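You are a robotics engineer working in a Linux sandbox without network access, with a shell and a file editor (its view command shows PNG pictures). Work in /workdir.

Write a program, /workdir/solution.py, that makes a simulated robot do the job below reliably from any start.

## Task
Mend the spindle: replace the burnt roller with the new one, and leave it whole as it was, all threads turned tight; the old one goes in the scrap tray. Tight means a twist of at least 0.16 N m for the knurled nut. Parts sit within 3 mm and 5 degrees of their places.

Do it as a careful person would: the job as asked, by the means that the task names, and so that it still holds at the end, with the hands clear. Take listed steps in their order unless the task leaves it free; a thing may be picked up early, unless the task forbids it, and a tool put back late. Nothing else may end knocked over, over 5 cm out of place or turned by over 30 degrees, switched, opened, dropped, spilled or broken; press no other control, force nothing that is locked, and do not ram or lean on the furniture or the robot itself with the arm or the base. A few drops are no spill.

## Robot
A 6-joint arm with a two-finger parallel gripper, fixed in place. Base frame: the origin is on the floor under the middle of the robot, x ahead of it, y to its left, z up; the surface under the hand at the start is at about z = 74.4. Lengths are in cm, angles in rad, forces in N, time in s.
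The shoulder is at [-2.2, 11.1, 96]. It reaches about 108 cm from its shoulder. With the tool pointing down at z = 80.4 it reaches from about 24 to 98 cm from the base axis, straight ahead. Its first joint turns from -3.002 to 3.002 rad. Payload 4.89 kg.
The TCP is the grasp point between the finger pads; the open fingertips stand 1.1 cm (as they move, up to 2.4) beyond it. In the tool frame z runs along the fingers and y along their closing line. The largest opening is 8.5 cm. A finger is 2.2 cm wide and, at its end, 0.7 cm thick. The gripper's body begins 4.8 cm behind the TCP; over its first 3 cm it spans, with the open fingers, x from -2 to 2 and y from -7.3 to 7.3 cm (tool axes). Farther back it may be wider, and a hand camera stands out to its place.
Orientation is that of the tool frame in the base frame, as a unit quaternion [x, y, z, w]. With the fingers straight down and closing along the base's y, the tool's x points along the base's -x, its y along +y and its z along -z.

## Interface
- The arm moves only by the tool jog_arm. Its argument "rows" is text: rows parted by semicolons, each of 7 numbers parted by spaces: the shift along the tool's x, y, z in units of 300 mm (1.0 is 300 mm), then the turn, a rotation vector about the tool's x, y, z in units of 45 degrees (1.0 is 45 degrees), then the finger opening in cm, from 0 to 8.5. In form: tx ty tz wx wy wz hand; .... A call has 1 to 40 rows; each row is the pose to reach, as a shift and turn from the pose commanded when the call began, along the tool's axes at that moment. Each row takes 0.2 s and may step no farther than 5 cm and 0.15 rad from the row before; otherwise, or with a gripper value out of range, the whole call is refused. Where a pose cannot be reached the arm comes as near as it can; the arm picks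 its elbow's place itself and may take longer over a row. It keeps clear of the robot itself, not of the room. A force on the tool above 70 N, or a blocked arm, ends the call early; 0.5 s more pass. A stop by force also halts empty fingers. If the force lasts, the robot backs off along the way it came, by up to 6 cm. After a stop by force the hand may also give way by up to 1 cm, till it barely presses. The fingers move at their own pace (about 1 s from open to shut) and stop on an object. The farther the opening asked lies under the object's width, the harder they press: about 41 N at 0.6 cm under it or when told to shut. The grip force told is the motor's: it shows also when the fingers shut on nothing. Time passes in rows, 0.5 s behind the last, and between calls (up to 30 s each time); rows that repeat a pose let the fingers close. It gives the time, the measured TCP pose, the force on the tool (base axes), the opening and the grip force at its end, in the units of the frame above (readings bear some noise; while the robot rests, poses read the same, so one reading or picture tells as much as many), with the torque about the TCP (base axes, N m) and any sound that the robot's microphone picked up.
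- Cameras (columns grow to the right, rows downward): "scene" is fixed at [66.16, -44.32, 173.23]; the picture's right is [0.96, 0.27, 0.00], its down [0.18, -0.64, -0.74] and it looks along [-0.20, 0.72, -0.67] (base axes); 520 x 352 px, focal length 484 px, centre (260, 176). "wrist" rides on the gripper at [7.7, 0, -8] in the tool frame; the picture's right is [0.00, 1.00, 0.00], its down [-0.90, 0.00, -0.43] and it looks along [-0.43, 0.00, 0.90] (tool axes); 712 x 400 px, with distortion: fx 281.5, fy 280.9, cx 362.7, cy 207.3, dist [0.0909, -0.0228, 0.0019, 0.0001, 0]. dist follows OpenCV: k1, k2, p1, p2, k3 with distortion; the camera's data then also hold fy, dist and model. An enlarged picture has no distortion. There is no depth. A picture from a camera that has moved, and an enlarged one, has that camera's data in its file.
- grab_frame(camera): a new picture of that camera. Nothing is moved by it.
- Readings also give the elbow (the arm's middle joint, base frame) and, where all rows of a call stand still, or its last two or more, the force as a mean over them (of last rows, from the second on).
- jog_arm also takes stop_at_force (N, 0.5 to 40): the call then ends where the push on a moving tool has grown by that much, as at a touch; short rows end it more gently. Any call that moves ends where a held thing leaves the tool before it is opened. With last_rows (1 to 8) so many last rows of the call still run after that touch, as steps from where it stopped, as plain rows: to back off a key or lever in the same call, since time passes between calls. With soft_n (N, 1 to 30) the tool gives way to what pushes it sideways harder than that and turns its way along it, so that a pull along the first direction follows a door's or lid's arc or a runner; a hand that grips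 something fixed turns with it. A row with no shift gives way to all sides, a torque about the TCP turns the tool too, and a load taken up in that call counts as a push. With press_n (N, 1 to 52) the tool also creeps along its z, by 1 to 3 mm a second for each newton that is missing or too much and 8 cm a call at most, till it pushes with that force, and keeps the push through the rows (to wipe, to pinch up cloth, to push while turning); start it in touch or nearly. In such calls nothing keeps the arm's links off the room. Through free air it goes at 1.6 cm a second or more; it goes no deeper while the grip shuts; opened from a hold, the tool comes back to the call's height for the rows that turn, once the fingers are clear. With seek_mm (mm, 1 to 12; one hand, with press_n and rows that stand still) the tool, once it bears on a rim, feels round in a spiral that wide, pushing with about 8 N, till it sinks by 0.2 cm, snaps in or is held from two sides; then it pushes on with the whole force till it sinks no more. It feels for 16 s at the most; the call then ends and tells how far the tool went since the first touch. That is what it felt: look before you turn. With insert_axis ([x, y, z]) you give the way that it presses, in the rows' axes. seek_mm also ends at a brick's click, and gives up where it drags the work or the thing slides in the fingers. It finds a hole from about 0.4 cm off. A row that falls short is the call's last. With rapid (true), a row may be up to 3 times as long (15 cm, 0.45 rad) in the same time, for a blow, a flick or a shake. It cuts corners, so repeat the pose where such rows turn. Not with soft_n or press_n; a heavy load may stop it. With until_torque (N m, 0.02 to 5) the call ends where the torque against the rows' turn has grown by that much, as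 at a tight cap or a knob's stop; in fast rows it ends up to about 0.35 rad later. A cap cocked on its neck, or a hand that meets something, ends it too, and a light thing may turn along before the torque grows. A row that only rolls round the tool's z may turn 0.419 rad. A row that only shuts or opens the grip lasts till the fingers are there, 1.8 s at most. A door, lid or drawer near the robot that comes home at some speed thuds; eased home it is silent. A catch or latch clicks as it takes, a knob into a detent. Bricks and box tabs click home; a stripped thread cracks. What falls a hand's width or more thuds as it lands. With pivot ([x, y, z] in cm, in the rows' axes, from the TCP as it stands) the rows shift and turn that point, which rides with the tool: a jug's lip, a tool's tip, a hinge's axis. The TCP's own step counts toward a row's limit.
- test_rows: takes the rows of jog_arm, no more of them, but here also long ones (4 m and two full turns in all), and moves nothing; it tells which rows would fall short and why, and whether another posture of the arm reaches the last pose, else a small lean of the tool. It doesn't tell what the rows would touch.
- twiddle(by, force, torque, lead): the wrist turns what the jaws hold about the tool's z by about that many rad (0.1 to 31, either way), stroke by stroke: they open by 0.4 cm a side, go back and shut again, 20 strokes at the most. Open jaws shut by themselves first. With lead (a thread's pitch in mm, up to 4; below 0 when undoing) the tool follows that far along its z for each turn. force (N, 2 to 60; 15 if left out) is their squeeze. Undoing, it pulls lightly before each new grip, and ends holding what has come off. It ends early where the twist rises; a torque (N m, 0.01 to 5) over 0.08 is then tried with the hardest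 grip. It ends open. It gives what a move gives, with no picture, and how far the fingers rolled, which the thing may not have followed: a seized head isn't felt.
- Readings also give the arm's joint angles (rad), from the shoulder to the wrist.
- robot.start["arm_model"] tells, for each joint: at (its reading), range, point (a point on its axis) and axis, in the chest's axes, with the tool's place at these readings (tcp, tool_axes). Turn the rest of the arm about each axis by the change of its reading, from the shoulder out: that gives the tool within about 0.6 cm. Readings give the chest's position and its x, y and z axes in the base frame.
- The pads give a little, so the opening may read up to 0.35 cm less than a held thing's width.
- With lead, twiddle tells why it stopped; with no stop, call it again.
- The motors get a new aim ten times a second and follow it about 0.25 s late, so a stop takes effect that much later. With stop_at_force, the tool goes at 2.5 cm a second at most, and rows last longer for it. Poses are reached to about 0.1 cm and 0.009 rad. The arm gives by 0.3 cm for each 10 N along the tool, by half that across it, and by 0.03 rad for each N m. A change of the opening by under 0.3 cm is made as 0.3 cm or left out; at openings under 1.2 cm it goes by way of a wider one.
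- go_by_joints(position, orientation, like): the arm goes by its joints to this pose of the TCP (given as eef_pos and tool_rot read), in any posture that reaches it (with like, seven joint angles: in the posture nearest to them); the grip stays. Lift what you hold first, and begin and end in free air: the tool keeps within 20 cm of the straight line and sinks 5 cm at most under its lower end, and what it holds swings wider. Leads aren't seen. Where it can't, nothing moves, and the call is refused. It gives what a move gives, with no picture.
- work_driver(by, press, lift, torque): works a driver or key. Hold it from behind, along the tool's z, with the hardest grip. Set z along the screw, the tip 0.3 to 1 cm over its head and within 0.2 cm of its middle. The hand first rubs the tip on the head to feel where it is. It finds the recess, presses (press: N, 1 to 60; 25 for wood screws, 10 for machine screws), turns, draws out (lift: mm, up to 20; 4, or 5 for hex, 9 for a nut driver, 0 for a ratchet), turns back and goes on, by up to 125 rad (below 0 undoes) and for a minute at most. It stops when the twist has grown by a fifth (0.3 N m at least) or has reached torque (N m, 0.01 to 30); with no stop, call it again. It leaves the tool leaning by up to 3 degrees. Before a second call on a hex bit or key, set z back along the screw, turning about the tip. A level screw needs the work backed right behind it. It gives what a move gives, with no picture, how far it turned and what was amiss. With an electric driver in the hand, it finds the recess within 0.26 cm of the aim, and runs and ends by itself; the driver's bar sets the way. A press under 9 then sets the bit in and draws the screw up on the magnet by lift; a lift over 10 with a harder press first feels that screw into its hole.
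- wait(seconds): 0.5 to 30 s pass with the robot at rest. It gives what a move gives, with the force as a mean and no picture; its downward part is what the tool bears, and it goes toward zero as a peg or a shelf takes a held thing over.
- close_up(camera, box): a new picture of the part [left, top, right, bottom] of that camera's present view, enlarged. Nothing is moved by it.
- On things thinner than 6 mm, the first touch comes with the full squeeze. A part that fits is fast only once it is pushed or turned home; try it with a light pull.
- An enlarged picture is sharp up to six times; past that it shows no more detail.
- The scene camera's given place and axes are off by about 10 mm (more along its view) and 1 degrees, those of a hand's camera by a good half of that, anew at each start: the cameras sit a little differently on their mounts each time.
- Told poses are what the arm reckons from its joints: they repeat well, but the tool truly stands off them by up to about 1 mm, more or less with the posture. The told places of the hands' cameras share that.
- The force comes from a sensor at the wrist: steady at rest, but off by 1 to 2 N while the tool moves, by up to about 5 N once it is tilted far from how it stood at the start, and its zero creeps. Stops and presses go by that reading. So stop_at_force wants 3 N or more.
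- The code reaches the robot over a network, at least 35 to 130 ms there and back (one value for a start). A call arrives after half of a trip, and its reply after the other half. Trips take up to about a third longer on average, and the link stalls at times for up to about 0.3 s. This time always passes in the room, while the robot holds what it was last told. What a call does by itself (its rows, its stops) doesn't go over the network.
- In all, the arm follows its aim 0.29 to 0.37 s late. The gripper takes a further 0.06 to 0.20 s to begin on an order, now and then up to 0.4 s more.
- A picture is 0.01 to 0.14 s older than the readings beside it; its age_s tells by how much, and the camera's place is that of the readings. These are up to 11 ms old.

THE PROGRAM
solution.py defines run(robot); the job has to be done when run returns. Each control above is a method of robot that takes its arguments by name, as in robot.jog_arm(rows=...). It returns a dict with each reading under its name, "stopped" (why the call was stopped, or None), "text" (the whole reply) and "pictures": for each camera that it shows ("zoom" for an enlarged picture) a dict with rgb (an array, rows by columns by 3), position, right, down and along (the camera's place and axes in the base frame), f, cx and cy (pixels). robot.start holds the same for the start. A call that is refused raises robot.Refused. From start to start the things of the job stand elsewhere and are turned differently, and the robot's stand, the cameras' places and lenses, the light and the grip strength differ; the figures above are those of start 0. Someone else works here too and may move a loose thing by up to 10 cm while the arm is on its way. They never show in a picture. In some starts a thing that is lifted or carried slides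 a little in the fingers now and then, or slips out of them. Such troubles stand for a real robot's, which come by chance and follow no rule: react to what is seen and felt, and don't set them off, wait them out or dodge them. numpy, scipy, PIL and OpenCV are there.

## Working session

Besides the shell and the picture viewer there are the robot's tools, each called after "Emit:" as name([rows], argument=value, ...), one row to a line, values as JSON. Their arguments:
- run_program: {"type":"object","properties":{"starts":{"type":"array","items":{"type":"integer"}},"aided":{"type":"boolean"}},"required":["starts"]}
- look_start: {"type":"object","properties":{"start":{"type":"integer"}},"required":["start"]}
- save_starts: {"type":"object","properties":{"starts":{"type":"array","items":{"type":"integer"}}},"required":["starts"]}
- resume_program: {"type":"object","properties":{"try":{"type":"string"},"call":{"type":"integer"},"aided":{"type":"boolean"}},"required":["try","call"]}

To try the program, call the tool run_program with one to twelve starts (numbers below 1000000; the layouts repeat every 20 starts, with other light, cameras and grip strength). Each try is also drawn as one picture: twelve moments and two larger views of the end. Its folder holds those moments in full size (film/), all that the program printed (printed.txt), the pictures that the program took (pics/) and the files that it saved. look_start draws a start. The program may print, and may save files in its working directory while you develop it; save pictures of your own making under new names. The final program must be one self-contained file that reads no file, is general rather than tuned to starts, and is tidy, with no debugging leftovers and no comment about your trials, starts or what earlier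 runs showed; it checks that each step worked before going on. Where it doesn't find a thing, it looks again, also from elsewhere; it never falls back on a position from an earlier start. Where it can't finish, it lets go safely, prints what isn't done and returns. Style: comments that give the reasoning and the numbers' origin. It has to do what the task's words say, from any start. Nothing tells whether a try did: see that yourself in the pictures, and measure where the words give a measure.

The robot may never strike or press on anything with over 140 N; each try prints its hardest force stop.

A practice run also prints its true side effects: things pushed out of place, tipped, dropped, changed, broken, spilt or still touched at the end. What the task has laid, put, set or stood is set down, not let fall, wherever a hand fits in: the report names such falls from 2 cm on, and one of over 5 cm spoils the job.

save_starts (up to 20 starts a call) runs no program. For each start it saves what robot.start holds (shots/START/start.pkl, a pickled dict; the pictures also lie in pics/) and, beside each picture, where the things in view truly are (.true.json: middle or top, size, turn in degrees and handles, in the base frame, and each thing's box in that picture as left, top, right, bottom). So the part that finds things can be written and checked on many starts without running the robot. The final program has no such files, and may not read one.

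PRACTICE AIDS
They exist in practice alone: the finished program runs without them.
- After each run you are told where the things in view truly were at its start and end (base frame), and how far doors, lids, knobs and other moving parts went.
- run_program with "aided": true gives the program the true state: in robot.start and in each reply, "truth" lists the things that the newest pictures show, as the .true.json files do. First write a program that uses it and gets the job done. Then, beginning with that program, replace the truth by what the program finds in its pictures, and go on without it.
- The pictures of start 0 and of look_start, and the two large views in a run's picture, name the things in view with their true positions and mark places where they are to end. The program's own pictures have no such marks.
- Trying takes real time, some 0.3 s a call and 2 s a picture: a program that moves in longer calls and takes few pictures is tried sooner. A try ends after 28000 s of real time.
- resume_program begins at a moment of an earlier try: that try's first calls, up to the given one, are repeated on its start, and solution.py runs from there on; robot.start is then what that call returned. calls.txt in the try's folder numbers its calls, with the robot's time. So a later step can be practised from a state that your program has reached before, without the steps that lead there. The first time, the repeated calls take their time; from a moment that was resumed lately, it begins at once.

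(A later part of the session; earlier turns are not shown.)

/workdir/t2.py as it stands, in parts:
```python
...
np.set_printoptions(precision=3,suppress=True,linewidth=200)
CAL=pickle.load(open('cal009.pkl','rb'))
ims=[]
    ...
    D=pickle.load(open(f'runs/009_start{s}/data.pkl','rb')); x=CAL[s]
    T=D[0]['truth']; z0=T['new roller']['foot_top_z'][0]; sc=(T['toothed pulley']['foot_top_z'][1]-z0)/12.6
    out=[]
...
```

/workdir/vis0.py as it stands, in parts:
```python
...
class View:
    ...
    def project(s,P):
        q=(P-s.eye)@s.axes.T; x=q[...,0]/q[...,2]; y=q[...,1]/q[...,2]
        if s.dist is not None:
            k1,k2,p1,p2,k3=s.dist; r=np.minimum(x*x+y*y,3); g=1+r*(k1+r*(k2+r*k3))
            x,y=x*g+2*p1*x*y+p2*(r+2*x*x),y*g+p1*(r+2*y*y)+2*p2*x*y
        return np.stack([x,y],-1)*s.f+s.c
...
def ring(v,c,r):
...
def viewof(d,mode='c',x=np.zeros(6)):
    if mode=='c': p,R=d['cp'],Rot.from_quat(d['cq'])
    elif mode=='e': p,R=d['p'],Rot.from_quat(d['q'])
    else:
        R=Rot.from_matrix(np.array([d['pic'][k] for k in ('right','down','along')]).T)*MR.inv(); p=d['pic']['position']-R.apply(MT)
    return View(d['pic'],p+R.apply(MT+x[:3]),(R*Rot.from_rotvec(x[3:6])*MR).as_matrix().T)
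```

View /workdir/v/scenes.png

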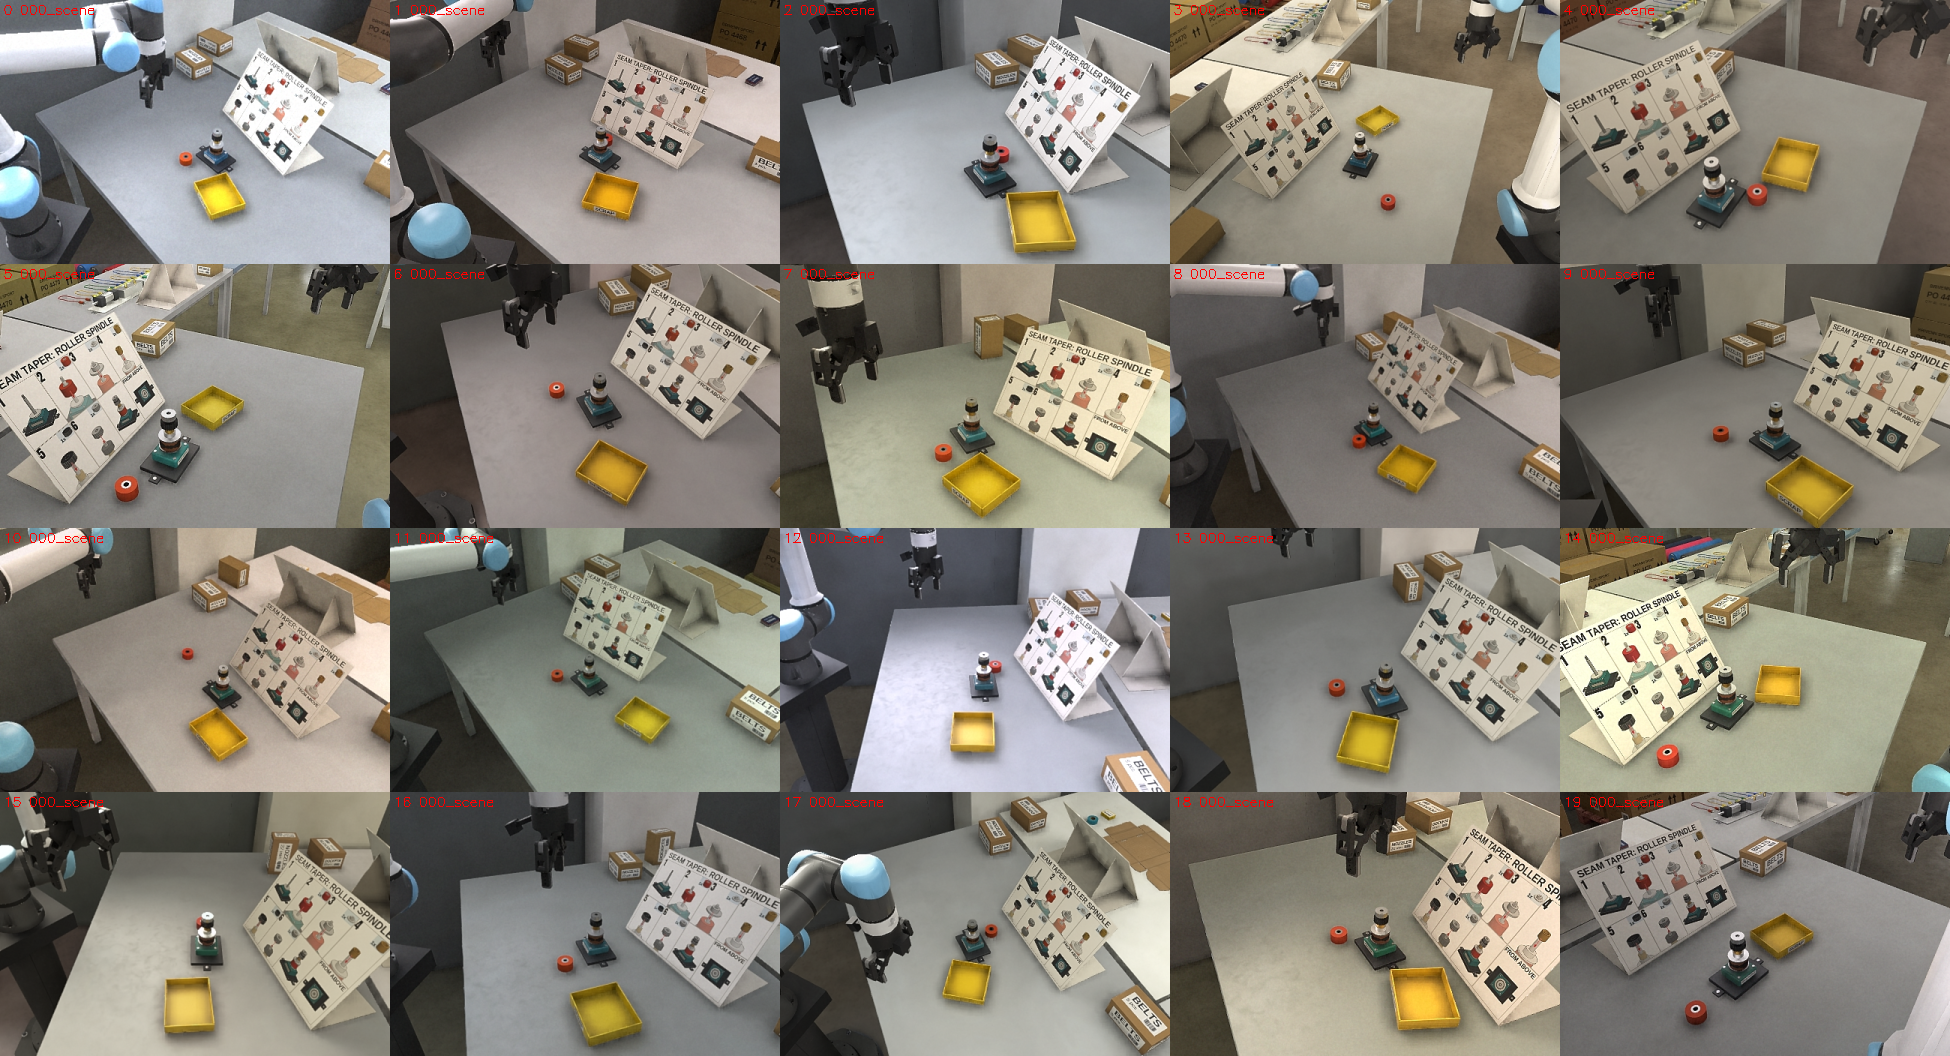

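```bash
cd /workdir && cat > t3.py <<'E'
import pickle,cv2,numpy as np
ims=[]
for s in [100,101,107,109,116,118]:
    D=pickle.load(open(f'runs/009_start{s}/data.pkl','rb'))
    print(s,[d['tag'] for d in D])
    for t in ('survey','high','parked'):
        d=[d for d in D if d['tag']==t]
        ims.append(d[0]['pic']['rgb'][...,::-1] if d else np.zeros((400,712,3),np.uint8))
M=np.vstack([np.hstack(ims[i*3:i*3+3]) for i in range(6)])
cv2.imwrite('v/a.png',cv2.resize(M,None,fx=0.75,fy=0.75,interpolation=cv2.INTER_AREA))
E
python3 t3.py | cut -c1-900; cat shots/0/pics/000_wrist.json; python3 -c "
import pickle
d=pickle.load(open('shots/0/start.pkl','rb')); print(d.keys()); print(d['arm_model']); print({k:v for k,v in d['pictures']['wrist'].items() if k!='rgb'})"
```

```text
100 ['survey', 'scene', 'high', 'cal', 'rep', 'cal', 'rep', 'cal', 'rep', 'cal', 'cal', 'cal', 'cal', 'held knurled nut', 'low knurled nut', 'table knurled nut', 'held toothed pulley', 'low toothed pulley', 'table toothed pulley', 'held brass spacer', 'low brass spacer', 'table brass spacer', 'held guide flange', 'low guide flange', 'table guide flange', 'held burnt roller', 'low burnt roller', 'table burnt roller', 'parked', 'over new roller', 'near new roller', 'gripped new roller', 'held new roller', 'low new roller', 'over guide flange', 'near guide flange', 'gripped guide flange', 'held guide flange', 'low guide flange', 'over brass spacer', 'near brass spacer', 'gripped brass spacer', 'held brass spacer', 'low brass spacer', 'over toothed pulley', 'near toothed pulley', 'gripped toothed pulley', 'held toothed pulley', 'low toothed pulley', 'over knurled nut', 'near knurled nut', 'g
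101 ['survey', 'scene', 'high', 'cal', 'rep', 'cal', 'rep', 'cal', 'rep', 'cal', 'cal', 'cal', 'cal', 'held knurled nut', 'low knurled nut', 'table knurled nut', 'held toothed pulley', 'low toothed pulley', 'table toothed pulley', 'held brass spacer', 'low brass spacer', 'table brass spacer', 'held guide flange', 'low guide flange', 'table guide flange', 'held burnt roller', 'low burnt roller', 'table burnt roller', 'parked', 'over guide flange', 'near guide flange', 'gripped guide flange', 'held guide flange', 'low guide flange', 'over brass spacer', 'near brass spacer', 'gripped brass spacer', 'held brass spacer', 'low brass spacer', 'over toothed pulley', 'near toothed pulley', 'gripped toothed pulley', 'held toothed pulley', 'low toothed pulley', 'over knurled nut', 'near knurled nut', 'gripped knurled nut', 'held knurled nut', 'low knurled nut']
107 ['survey', 'scene', 'high', 'cal', 'rep', 'cal', 'rep', 'cal', 'rep', 'cal', 'cal', 'cal', 'cal', 'held knurled nut', 'low knurled nut', 'table knurled nut', 'held toothed pulley', 'low toothed pulley', 'table toothed pulley', 'held brass spacer', 'low brass spacer', 'table brass spacer', 'held guide flange', 'low guide flange', 'table guide flange', 'held burnt roller', 'low burnt roller', 'table burnt roller', 'parked', 'over new roller', 'near new roller', 'gripped new roller', 'held new roller', 'low new roller', 'over guide flange', 'near guide flange', 'gripped guide flange', 'held guide flange', 'low guide flange', 'over brass spacer', 'near brass spacer', 'gripped brass spacer', 'held brass spacer', 'low brass spacer', 'over toothed pulley', 'near toothed pulley', 'gripped toothed pulley', 'held toothed pulley', 'low toothed pulley', 'over knurled nut', 'near knurled nut', 'g
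109 ['survey', 'scene', 'high', 'cal', 'rep', 'cal', 'rep', 'cal', 'rep', 'cal', 'cal', 'cal', 'cal', 'held knurled nut', 'low knurled nut', 'table knurled nut', 'held toothed pulley', 'low toothed pulley', 'table toothed pulley', 'held brass spacer', 'low brass spacer', 'table brass spacer', 'held guide flange', 'low guide flange', 'table guide flange', 'held burnt roller', 'low burnt roller', 'table burnt roller', 'parked', 'over new roller', 'near new roller', 'gripped new roller', 'held new roller', 'low new roller', 'over guide flange', 'near guide flange', 'gripped guide flange', 'held guide flange', 'low guide flange', 'over brass spacer', 'near brass spacer', 'gripped brass spacer', 'held brass spacer', 'low brass spacer']
116 ['survey', 'scene', 'high', 'cal', 'rep', 'cal', 'rep', 'cal', 'rep', 'cal', 'cal', 'cal', 'cal', 'held knurled nut', 'low knurled nut', 'table knurled nut', 'held toothed pulley', 'low toothed pulley', 'table toothed pulley', 'held brass spacer', 'low brass spacer', 'table brass spacer', 'held guide flange', 'low guide flange', 'table guide flange', 'held burnt roller', 'low burnt roller', 'table burnt roller', 'parked', 'over new roller', 'near new roller', 'gripped new roller', 'held new roller', 'low new roller', 'over guide flange', 'near guide flange', 'gripped guide flange', 'held guide flange', 'low guide flange', 'over brass spacer', 'near brass spacer', 'gripped brass spacer', 'held brass spacer', 'low brass spacer', 'over toothed pulley', 'near toothed pulley', 'gripped toothed pulley', 'held toothed pulley', 'low toothed pulley', 'over knurled nut', 'near knurled nut', 'g
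118 ['survey', 'scene', 'high', 'cal', 'rep', 'cal', 'rep', 'cal', 'rep', 'cal', 'cal', 'cal', 'cal', 'held knurled nut', 'low knurled nut', 'table knurled nut', 'held toothed pulley', 'low toothed pulley', 'table toothed pulley', 'held brass spacer', 'low brass spacer', 'table brass spacer', 'held guide flange', 'low guide flange', 'table guide flange', 'held burnt roller', 'low burnt roller', 'table burnt roller', 'parked', 'over new roller', 'near new roller', 'gripped new roller', 'held new roller', 'low new roller', 'over guide flange', 'near guide flange', 'gripped guide flange', 'held guide flange', 'low guide flange', 'over brass spacer', 'near brass spacer', 'gripped brass spacer', 'held brass spacer', 'low brass spacer', 'over toothed pulley', 'near toothed pulley', 'gripped toothed pulley', 'held toothed pulley', 'low toothed pulley', 'over knurled nut', 'near knurled nut', 'g
{"position": [23.6, 35.29, 117.96], "right": [-0.0006, 1.0, 0.0002], "down": [0.9028, 0.0004, 0.4301], "along": [0.4301, 0.0005, -0.9028], "f": 281.5, "cx": 362.7, "cy": 207.3, "fy": 280.9, "dist": [0.0909, -0.0228, 0.0019, 0.0001, 0], "model": "radial", "age_s": 0.03}dict_keys(['stopped', 'text', 'time', 'eef_pos', 'tool_rot', 'force', 'wrist_torque', 'grip_width', 'grip_force', 'joint angles', 'elbow', 'chest position', 'chest axes', 'pictures', 'arm_model'])
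{'at': [0.63443, -0.18274, 0.0, 1.84569, 1.66347, 1.5708, 0.63425], 'range': [[-2.96706, 2.96706], [-1.65806, 1.95477], [0.0, 0.0], [0.03491, 2.86234], [-1.15192, 4.76475], [-2.96706, 2.96706], [-3.05433, 3.05433]], 'point': [[6.0, 0.0, 0.0], [-2.18, 11.11, 0.0], [-2.18, 11.11, 0.0], [-0.63, -4.01, 41.79], [30.8, 19.12, 38.18], [23.28, 29.35, 38.18], [31.33, 35.28, 28.19]], 'axis': [[0.0, 0.0, 1.0], [-0.5927, 0.8054, 0.0], [0.0, 0.0, 0.0], [-0.5927, 0.8054, 0.0], [0.5927, -0.8054, 0.0], [-0.8054, -0.5927, -0.0005], [0.0004, 0.0002, -1.0]], 'slides': [False, False, False, False, False, False, False], 'tcp': [31.34, 35.28, 13.98], 'tool_axes': [[-1.0, -0.0002, -0.0004], [-0.0002, 1.0, 0.0002], [0.0004, 0.0002, -1.0]]}
{'position': array([ 23.6 ,  35.29, 117.96]), 'right': array([-6.e-04,  1.e+00,  2.e-04]), 'down': array([9.028e-01, 4.000e-04, 4.301e-01]), 'along': array([ 4.301e-01,  5.000e-04, -9.028e-01]), 'f': 281.5, 'cx': 362.7, 'cy': 207.3, 'fy': 280.9, 'dist': array([ 0.0909, -0.0228,  0.0019,  0.0001,  0.    ]), 'model': 'radial', 'age_s': 0.03}
```

View /workdir/v/a.png

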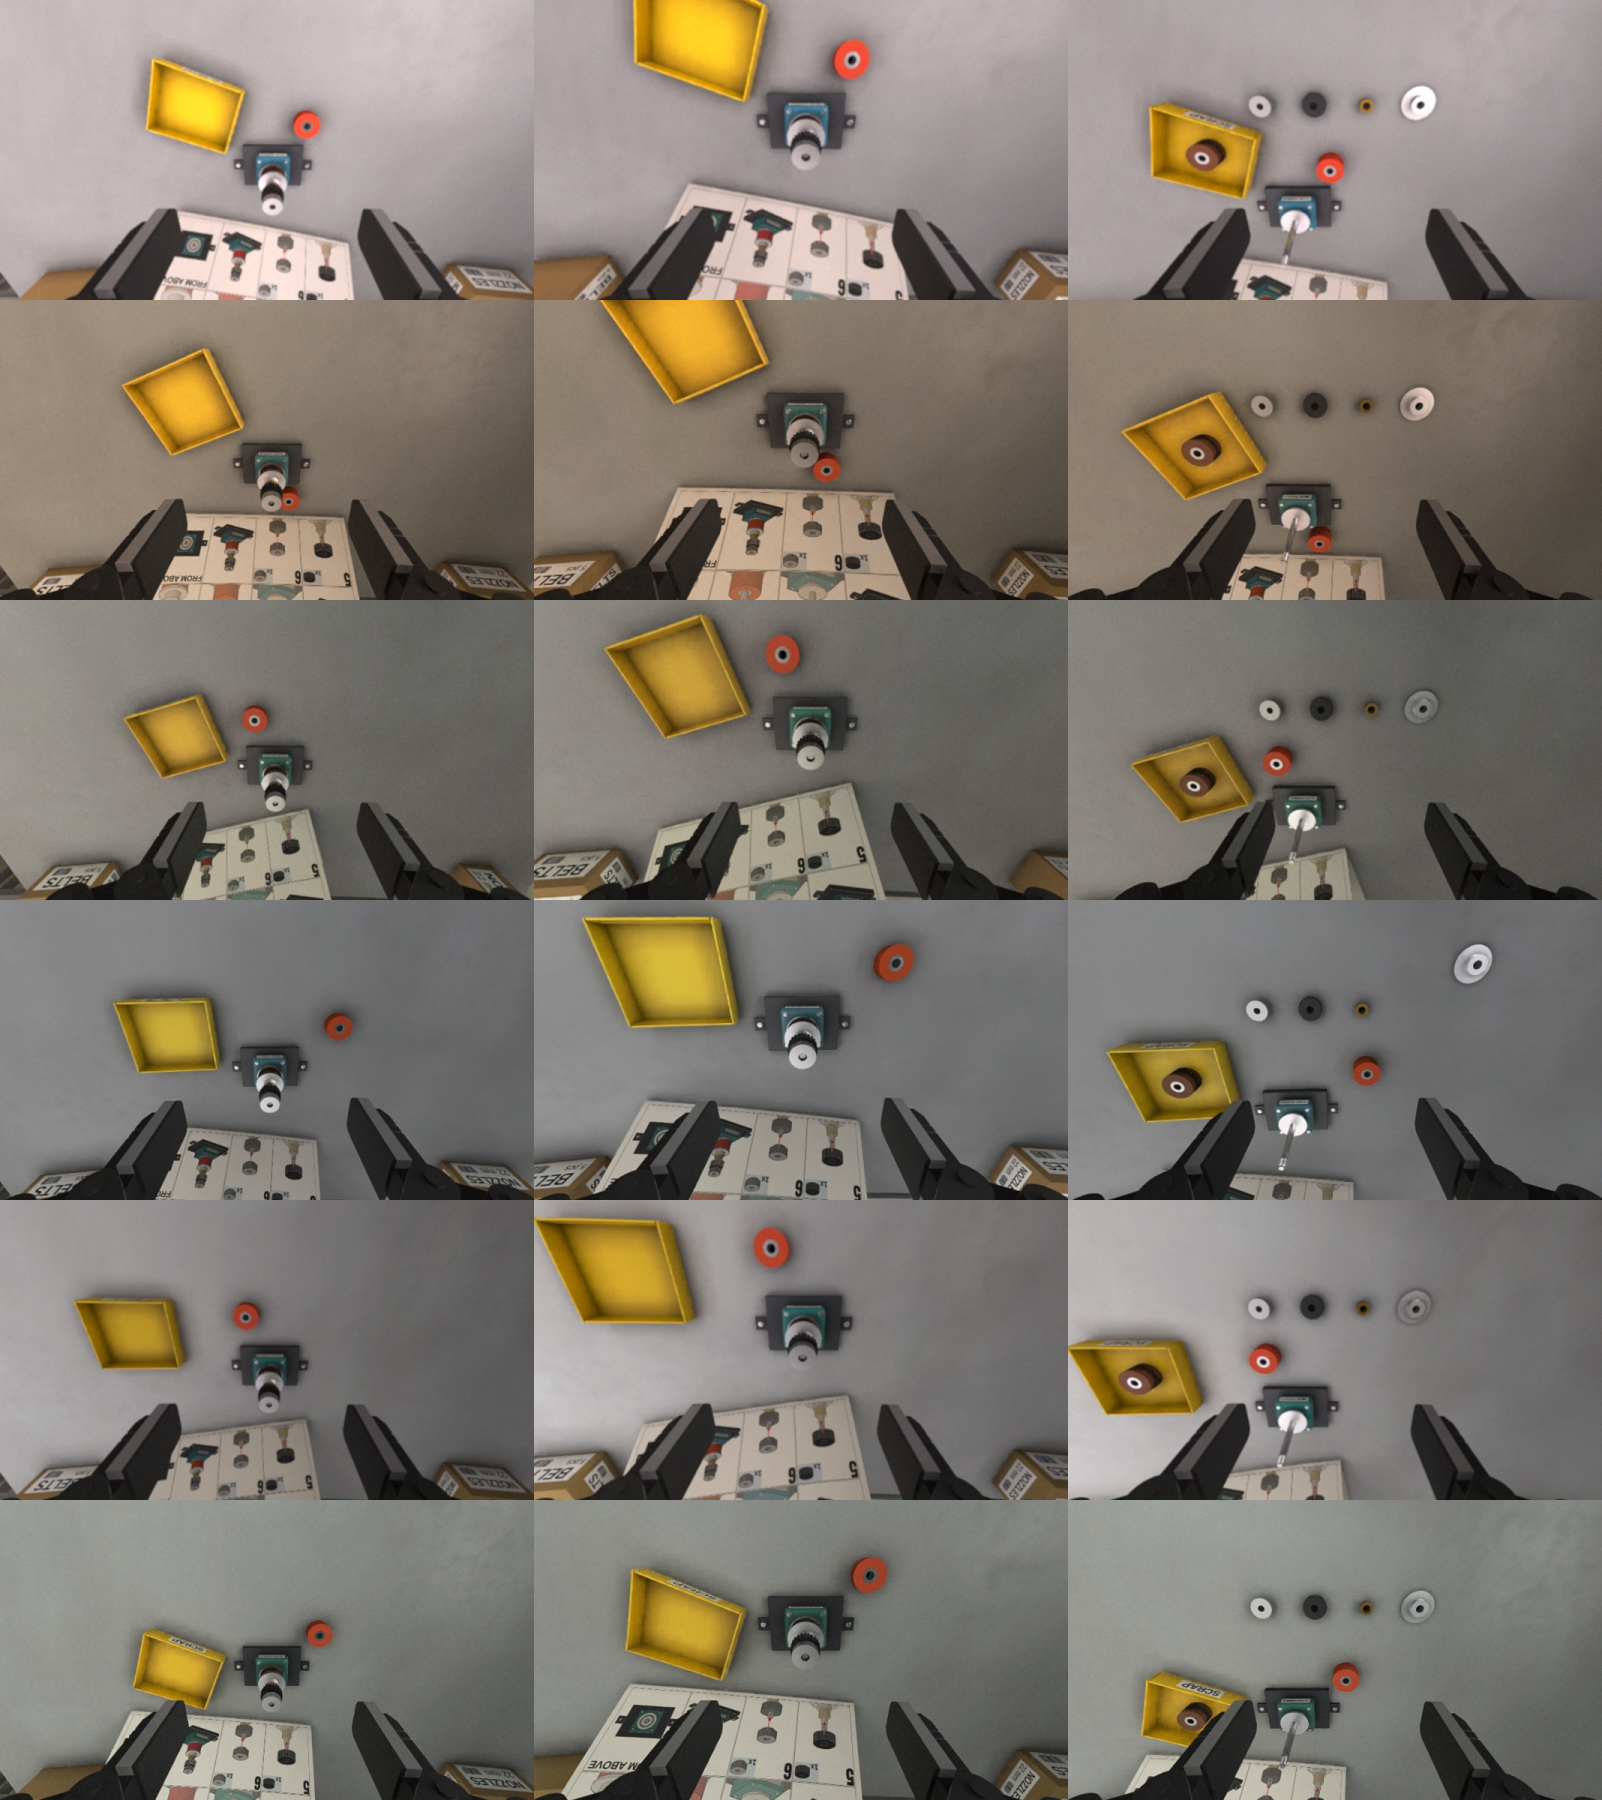

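```bash
cd /workdir && for s in 107 116 109; do echo == $s; grep -h '^REL' runs/009_start$s/printed.txt | awk '{printf "%s | ", $0} NR%3==0{print ""}' | sed 's/REL //g; s/  */ /g'; echo; done; grep -n -B2 -A2 'left the tool' runs/009_start109/printed.txt | grep -v '  err' | cut -c1-260; grep -m2 'mean force' runs/009_start109/printed.txt | cut -c1-300
```

```text
== 107
low knurled nut [-0.09 0.08 1.88] 0 3.08 | held toothed pulley [0. 0. 1.8] 0 3.61 | low toothed pulley [-0.01 0.09 1.8 ] 0 3.61 | 
held brass spacer [0. 0. 1.9] 0 2.05 | low brass spacer [-0. 0.03 1.91] 0 2.05 | held guide flange [0. 0. 2.2] 0 2.65 | 
low guide flange [-0.07 0.04 2.21] 0 2.65 | held burnt roller [0. 0. 2.9] 0 4.67 | low burnt roller [-0.07 -0.08 2.94] 0 4.67 | 
gripped new roller [0. 0. 2.94] 0 4.53 | held new roller [-0.08 0.07 2.9 ] 0 4.53 | low new roller [-0.08 0.07 2.84] 0 4.53 | 
gripped guide flange [0.07 0.08 2.11] 0 2.65 | held guide flange [0.07 0.08 2.1 ] 0 2.65 | low guide flange [0.07 0.08 2.21] 0 2.65 | 
gripped brass spacer [-0.01 0.14 1.81] 0 2.05 | held brass spacer [0. 0. 2.7] 0 2.05 | low brass spacer [0. 0. 2.71] 0 2.05 | 
gripped toothed pulley [-0.08 0.07 1.7 ] 0 3.61 | held toothed pulley [-0.08 0.07 1.7 ] 0 3.61 | low toothed pulley [-0.08 0.07 1.7 ] 0 3.61 | 
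gripped knurled nut [0. 0. 1.88] 0 3.08 | held knurled nut [0. 0. 1.9] 0 3.04 | low knurled nut [-0.08 0.07 1.88] 0 3.04 | 

== 116
low knurled nut [-0.17 -0.07 1.78] 0 3.05 | held toothed pulley [ 0.05 -0.09 1.8 ] 0 3.6 | low toothed pulley [ 0.06 -0.11 1.7 ] 0 3.55 | 
held brass spacer [ 0.05 -0.09 1.9 ] 0 2.08 | low brass spacer [ 0.08 -0.17 1.91] 0 2.08 | held guide flange [ 0.05 -0.09 2.2 ] 0 2.65 | 
low guide flange [ 0.12 -0.09 2.21] 0 2.65 | held burnt roller [ 0.05 -0.09 2.9 ] 0 4.67 | low burnt roller [ 0.1 -0.17 2.93] 1 4.67 | 
gripped new roller [ 0.05 -0.09 2.93] 0 4.6 | held new roller [ 0.05 -0.09 3. ] 0 4.6 | low new roller [ 0.05 -0.09 2.93] 0 4.6 | 
gripped guide flange [-0.03 -0.14 2.21] 0 2.65 | held guide flange [-0.03 -0.14 2.2 ] 0 2.65 | low guide flange [-0.03 -0.14 2.21] 0 2.65 | 
gripped brass spacer [-0.03 -0.14 1.91] 0 2.08 | held brass spacer [-0.03 -0.14 1.9 ] 0 2.08 | low brass spacer [ 0.05 -0.09 1.91] 0 2.05 | 
gripped toothed pulley [ 0.05 -0.09 1.8 ] 0 3.55 | held toothed pulley [ 0.05 -0.09 1.8 ] 0 3.52 | low toothed pulley [ 0.05 -0.09 1.8 ] 0 3.52 | 
gripped knurled nut [ 0.05 -0.09 1.98] 0 3.05 | held knurled nut [-0.09 -0.05 2.3 ] 1 3.05 | low knurled nut [ 0.05 -0.09 2.38] 1 3.05 | 

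== 109
low knurled nut [-0.1 -0.02 1.78] 0 3.08 | held toothed pulley [0.07 0.07 1.8 ] 0 3.56 | low toothed pulley [ 0.11 -0.03 1.8 ] 0 3.56 | 
held brass spacer [-0.07 -0.07 1.9 ] 0 2.04 | low brass spacer [-0.04 0.05 1.91] 0 2.04 | held guide flange [0. 0. 2.2] 0 2.6 | 
low guide flange [5.95 7.67 3.51] 0 1.84 | held burnt roller [0. 0. 2.9] 0 4.64 | low burnt roller [ 0.14 -0.01 2.83] 0 4.64 | 
gripped new roller [ 0.07 -0.07 2.83] 0 4.56 | held new roller [-0.07 -0.07 2.9 ] 0 4.56 | low new roller [0. 0. 2.93] 0 4.56 | 
gripped guide flange [0. 0. 2.11] 0 2.56 | held guide flange [-0.07 -0.07 2.1 ] 0 2.56 | low guide flange [-0.07 -0.07 2.11] 0 2.48 | 
gripped brass spacer [-0.07 -0.07 1.81] 0 2.04 | held brass spacer [-0.14 0.01 1.8 ] 0 2.04 | low brass spacer [ 0.33 -0.37 11.1 ] 0 1.2 | 

146-REL held guide flange [0.  0.  2.2] 0 2.6
147:102 jog_arm t 169.5 [27.05, 38.67, 93.3] yaw 0.732 lean 0.001 -0.002 F [0.5, 0.2, 0.4] T [-0.01, 0.07, -0.02] w 1.84 0.1 heard: thud | stopped in row 8: the held thing left the tool; the commanded pose is now the measured one
149-103 jog_arm t 171.1 [27.06, 38.61, 79.08] yaw 0.732 lean -0.002 -0.005 F [-0.1, 0.0, 0.2] T [0.0, -0.01, 0.01] w 1.84 0.0 
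--
240-167 jog_arm t 261.6 [32.35, 32.79, 95.34] yaw 0.735 lean -0.002 -0.001 F [-0.1, 0.2, 0.0] T [-0.01, -0.02, 0.0] w 2.04 34.4 
242:168 jog_arm t 262.9 [32.37, 32.76, 86.7] yaw 0.732 lean 0.003 -0.003 F [0.0, 0.5, 1.0] T [-0.07, -0.02, 0.02] w 1.2 0.0 heard: thud | stopped in row 3: the held thing left the tool; the commanded pose is now the measured one
244-REL low brass spacer [ 0.33 -0.37 11.1 ] 0 1.2
27 jog_arm t 24.2 [55.3, 37.2, 89.35] yaw -2.371 lean 0.001 0.003 F [-0.1, 0.0, 0.5] T [0.04, 0.15, 0.01] w 3.08 34.2 mean force: [-0.23, 0.41, 0.6]
29 jog_arm t 29.2 [55.33, 37.18, 89.5] yaw -3.060 lean 0.004 0.000 F [0.2, 0.2, -5.5] T [0.01, 0.0, 0.02] w 3.0 31.6 mean force: [0.69, 0.34, -4.37]
```

```bash
cd /workdir && cat > t4.py <<'E'
from vis0 import *
np.set_printoptions(precision=2,suppress=True,linewidth=200)
CAL=pickle.load(open('cal009.pkl','rb'))
RAD={'knurled nut':(0.75,1.3),'toothed pulley':(0.85,1.5),'brass spacer':(0.72,0.9),'guide flange':(0.8,1.1),'new roller':(1.4,2.0),'burnt roller':(1.4,2.0)}
out={}
for s in [107,109,116,118]:
    D=pickle.load(open(f'runs/009_start{s}/data.pkl','rb'))
    for d in D:
        if d['tag'].split()[0] not in('parked','over','near'): continue
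        v=viewof(d,'e',CAL[s]); bench=np.median(v.rgb[:250].reshape(-1,3),0)
        for n,(a,b) in list(RAD.items())+[('new roller bush',(0.72,0.9))]:
            t=d['truth'].get(n.replace(' bush',''))
            if not t: continue
            c=np.r_[t['centre'][:2],t['foot_top_z'][1]]
            uv=v.project(c+CIR[:,None]*np.linspace(a,b,4)[:,None]).reshape(-1,2).round().astype(int)
            if uv.min()<0 or uv[:,0].max()>711 or uv[:,1].max()>260: continue
            L=np.log((np.median(v.rgb[uv[:,1],uv[:,0]],0)+8)/(bench+8))
            out.setdefault((n,s),[]).append([L.mean(),L[0]-L[1],L[1]-L[2]])
    for d in D:
        k=d['tag'].split(' ',1)
        if k[0] in('gripped','held','low') and k[1] in d['truth']:
            t=d['truth'][k[1]]; v=viewof(d,'e',CAL[s]); R=Rot.from_quat(d['q'])
            if k[0]=='gripped': hz=t['foot_top_z'][1]-d['p'][2]; ref=k[1]; print(); print(s,k[1],end=' ')
            if 'ref' not in globals() or ref!=k[1]: continue
            c,r,sc,uv,res=ring(v,d['p']+[0,0,hz],0.49 if 'nut' in k[1] else 0.585)
            print('|',k[0],R.inv().apply(c-d['p'])[:2],'%.4f %.2f'%(r,sc),end=' ')
    del ref
print()
for k in sorted(out): a=np.array(out[k]); print(k,len(a),a.min(0),a.max(0))
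E
python3 t4.py
```

```text
107 new roller | gripped [0.02 0.01] 0.5781 0.99 | held [0.02 0.01] 0.5807 0.99 | low [0.02 0.01] 0.5797 0.99 
107 guide flange | gripped [0.06 0.01] 0.5861 0.99 | held [0.06 0.01] 0.5890 0.99 | low [0.06 0.01] 0.5867 0.99 
107 brass spacer | gripped [-0.04  0.01] 0.5839 0.99 | held [ 0.71 -0.02] 0.5332 0.98 | low [ 0.71 -0.02] 0.5320 0.98 
107 toothed pulley | gripped [-0.07  0.02] 0.5876 0.99 | held [-0.07  0.02] 0.5889 0.98 | low [-0.07  0.02] 0.5883 0.99 
107 knurled nut | gripped [-0.01  0.02] 0.4901 0.99 | held [0.   0.01] 0.4930 0.99 | low [-0.    0.02] 0.4921 0.99 
109 new roller | gripped [-0.11  0.03] 0.5801 0.99 | held [-0.11  0.03] 0.5820 0.99 | low [-0.11  0.03] 0.5811 0.99 
109 guide flange | gripped [-0.22  0.03] 0.5881 0.99 | held [-0.22  0.03] 0.5892 0.99 | low [-0.22  0.03] 0.5886 0.99 
109 brass spacer | gripped [-0.18  0.03] 0.5870 0.99 | held [-0.17  0.03] 0.5885 0.99 | low [-0.62  0.23] 0.5215 0.42 
116 new roller | gripped [0.08 0.02] 0.5740 0.99 | held [0.08 0.02] 0.5771 0.99 | low [0.08 0.02] 0.5752 0.99 
116 guide flange | gripped [0.15 0.02] 0.5753 0.99 | held [0.15 0.02] 0.5780 0.99 | low [0.15 0.02] 0.5759 0.99 
116 brass spacer | gripped [0.14 0.02] 0.5737 0.99 | held [0.14 0.02] 0.5765 0.99 | low [0.13 0.02] 0.5777 0.99 
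116 toothed pulley | gripped [0.15 0.02] 0.5765 0.99 | held [0.16 0.02] 0.5780 0.98 | low [0.16 0.02] 0.5771 0.98 
116 knurled nut | gripped [0.12 0.02] 0.4799 0.99 | held [0.45 0.04] 0.4677 0.99 | low [0.45 0.04] 0.4665 0.99 
118 new roller | gripped [-0.   -0.01] 0.5826 0.99 | held [-0.   -0.01] 0.5841 0.99 | low [-0.   -0.01] 0.5835 0.99 
118 guide flange | gripped [-0.09 -0.01] 0.5839 0.99 | held [-0.09 -0.01] 0.5848 0.98 | low [-0.09 -0.01] 0.5843 0.99 
118 brass spacer | gripped [-0.   -0.01] 0.5824 0.99 | held [-0.   -0.01] 0.5842 0.95 | low [-0.   -0.01] 0.5840 0.97 
118 toothed pulley | gripped [ 0.05 -0.01] 0.5842 0.96 | held [ 0.05 -0.01] 0.5835 0.94 | low [ 0.05 -0.01] 0.5841 0.95 
118 knurled nut | gripped [-0.03 -0.01] 0.4894 0.99 | held [-0.03 -0.01] 0.4916 0.98 | low [-0.03 -0.01] 0.4914 0.99 
('brass spacer', 107) 9 [-0.42  0.13  0.5 ] [0.44 0.2  0.64]
('brass spacer', 109) 5 [-0.35  0.19  0.54] [0.29 0.23 0.67]
('brass spacer', 116) 7 [-0.76  0.18  0.61] [0.28 0.23 0.77]
('brass spacer', 118) 7 [-0.64  0.21  0.53] [0.01 0.25 0.7 ]
('burnt roller', 107) 1 [-0.35  0.31  0.23] [-0.35  0.31  0.23]
('burnt roller', 116) 2 [-0.43  0.34  0.21] [-0.41  0.35  0.23]
('guide flange', 107) 6 [ 0.18 -0.06 -0.04] [0.5  0.02 0.02]
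('guide flange', 109) 4 [ 0.34 -0.   -0.02] [0.59 0.02 0.01]
('guide flange', 116) 6 [-0.06 -0.01 -0.03] [0.33 0.03 0.02]
('guide flange', 118) 6 [ 0.05 -0.05 -0.05] [0.56 0.01 0.01]
('knurled nut', 107) 7 [-0.17 -0.03 -0.  ] [ 0.62 -0.    0.03]
('knurled nut', 109) 2 [ 0.53  0.   -0.  ] [0.58 0.01 0.  ]
('knurled nut', 116) 6 [-0.28 -0.01 -0.03] [ 0.54  0.02 -0.02]
('knurled nut', 118) 5 [-0.21  0.   -0.01] [ 0.44  0.01 -0.  ]
('new roller', 107) 2 [-0.27  0.79  0.29] [-0.21  0.83  0.3 ]
('new roller', 109) 2 [-0.46  0.82  0.47] [-0.44  0.83  0.48]
('new roller', 116) 2 [-0.43  0.86  0.32] [-0.36  0.91  0.35]
('new roller', 118) 2 [-0.47  0.86  0.37] [-0.43  0.88  0.37]
('new roller bush', 107) 3 [0.22 0.01 0.  ] [0.66 0.05 0.01]
('new roller bush', 109) 3 [0.02 0.02 0.01] [0.4  0.1  0.03]
('new roller bush', 116) 4 [-0.15  0.05 -0.02] [ 0.44  0.09 -0.01]
('new roller bush', 118) 3 [-0.23  0.01  0.  ] [-0.03  0.14  0.02]
('toothed pulley', 107) 6 [-0.96 -0.04 -0.03] [-0.56  0.01  0.03]
('toothed pulley', 109) 3 [-0.73  0.01 -0.02] [-0.48  0.03  0.01]
('toothed pulley', 116) 6 [-1.19 -0.02 -0.04] [-0.68  0.03 -0.01]
('toothed pulley', 118) 5 [-1.08 -0.02 -0.02] [-0.78  0.01  0.  ]
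```

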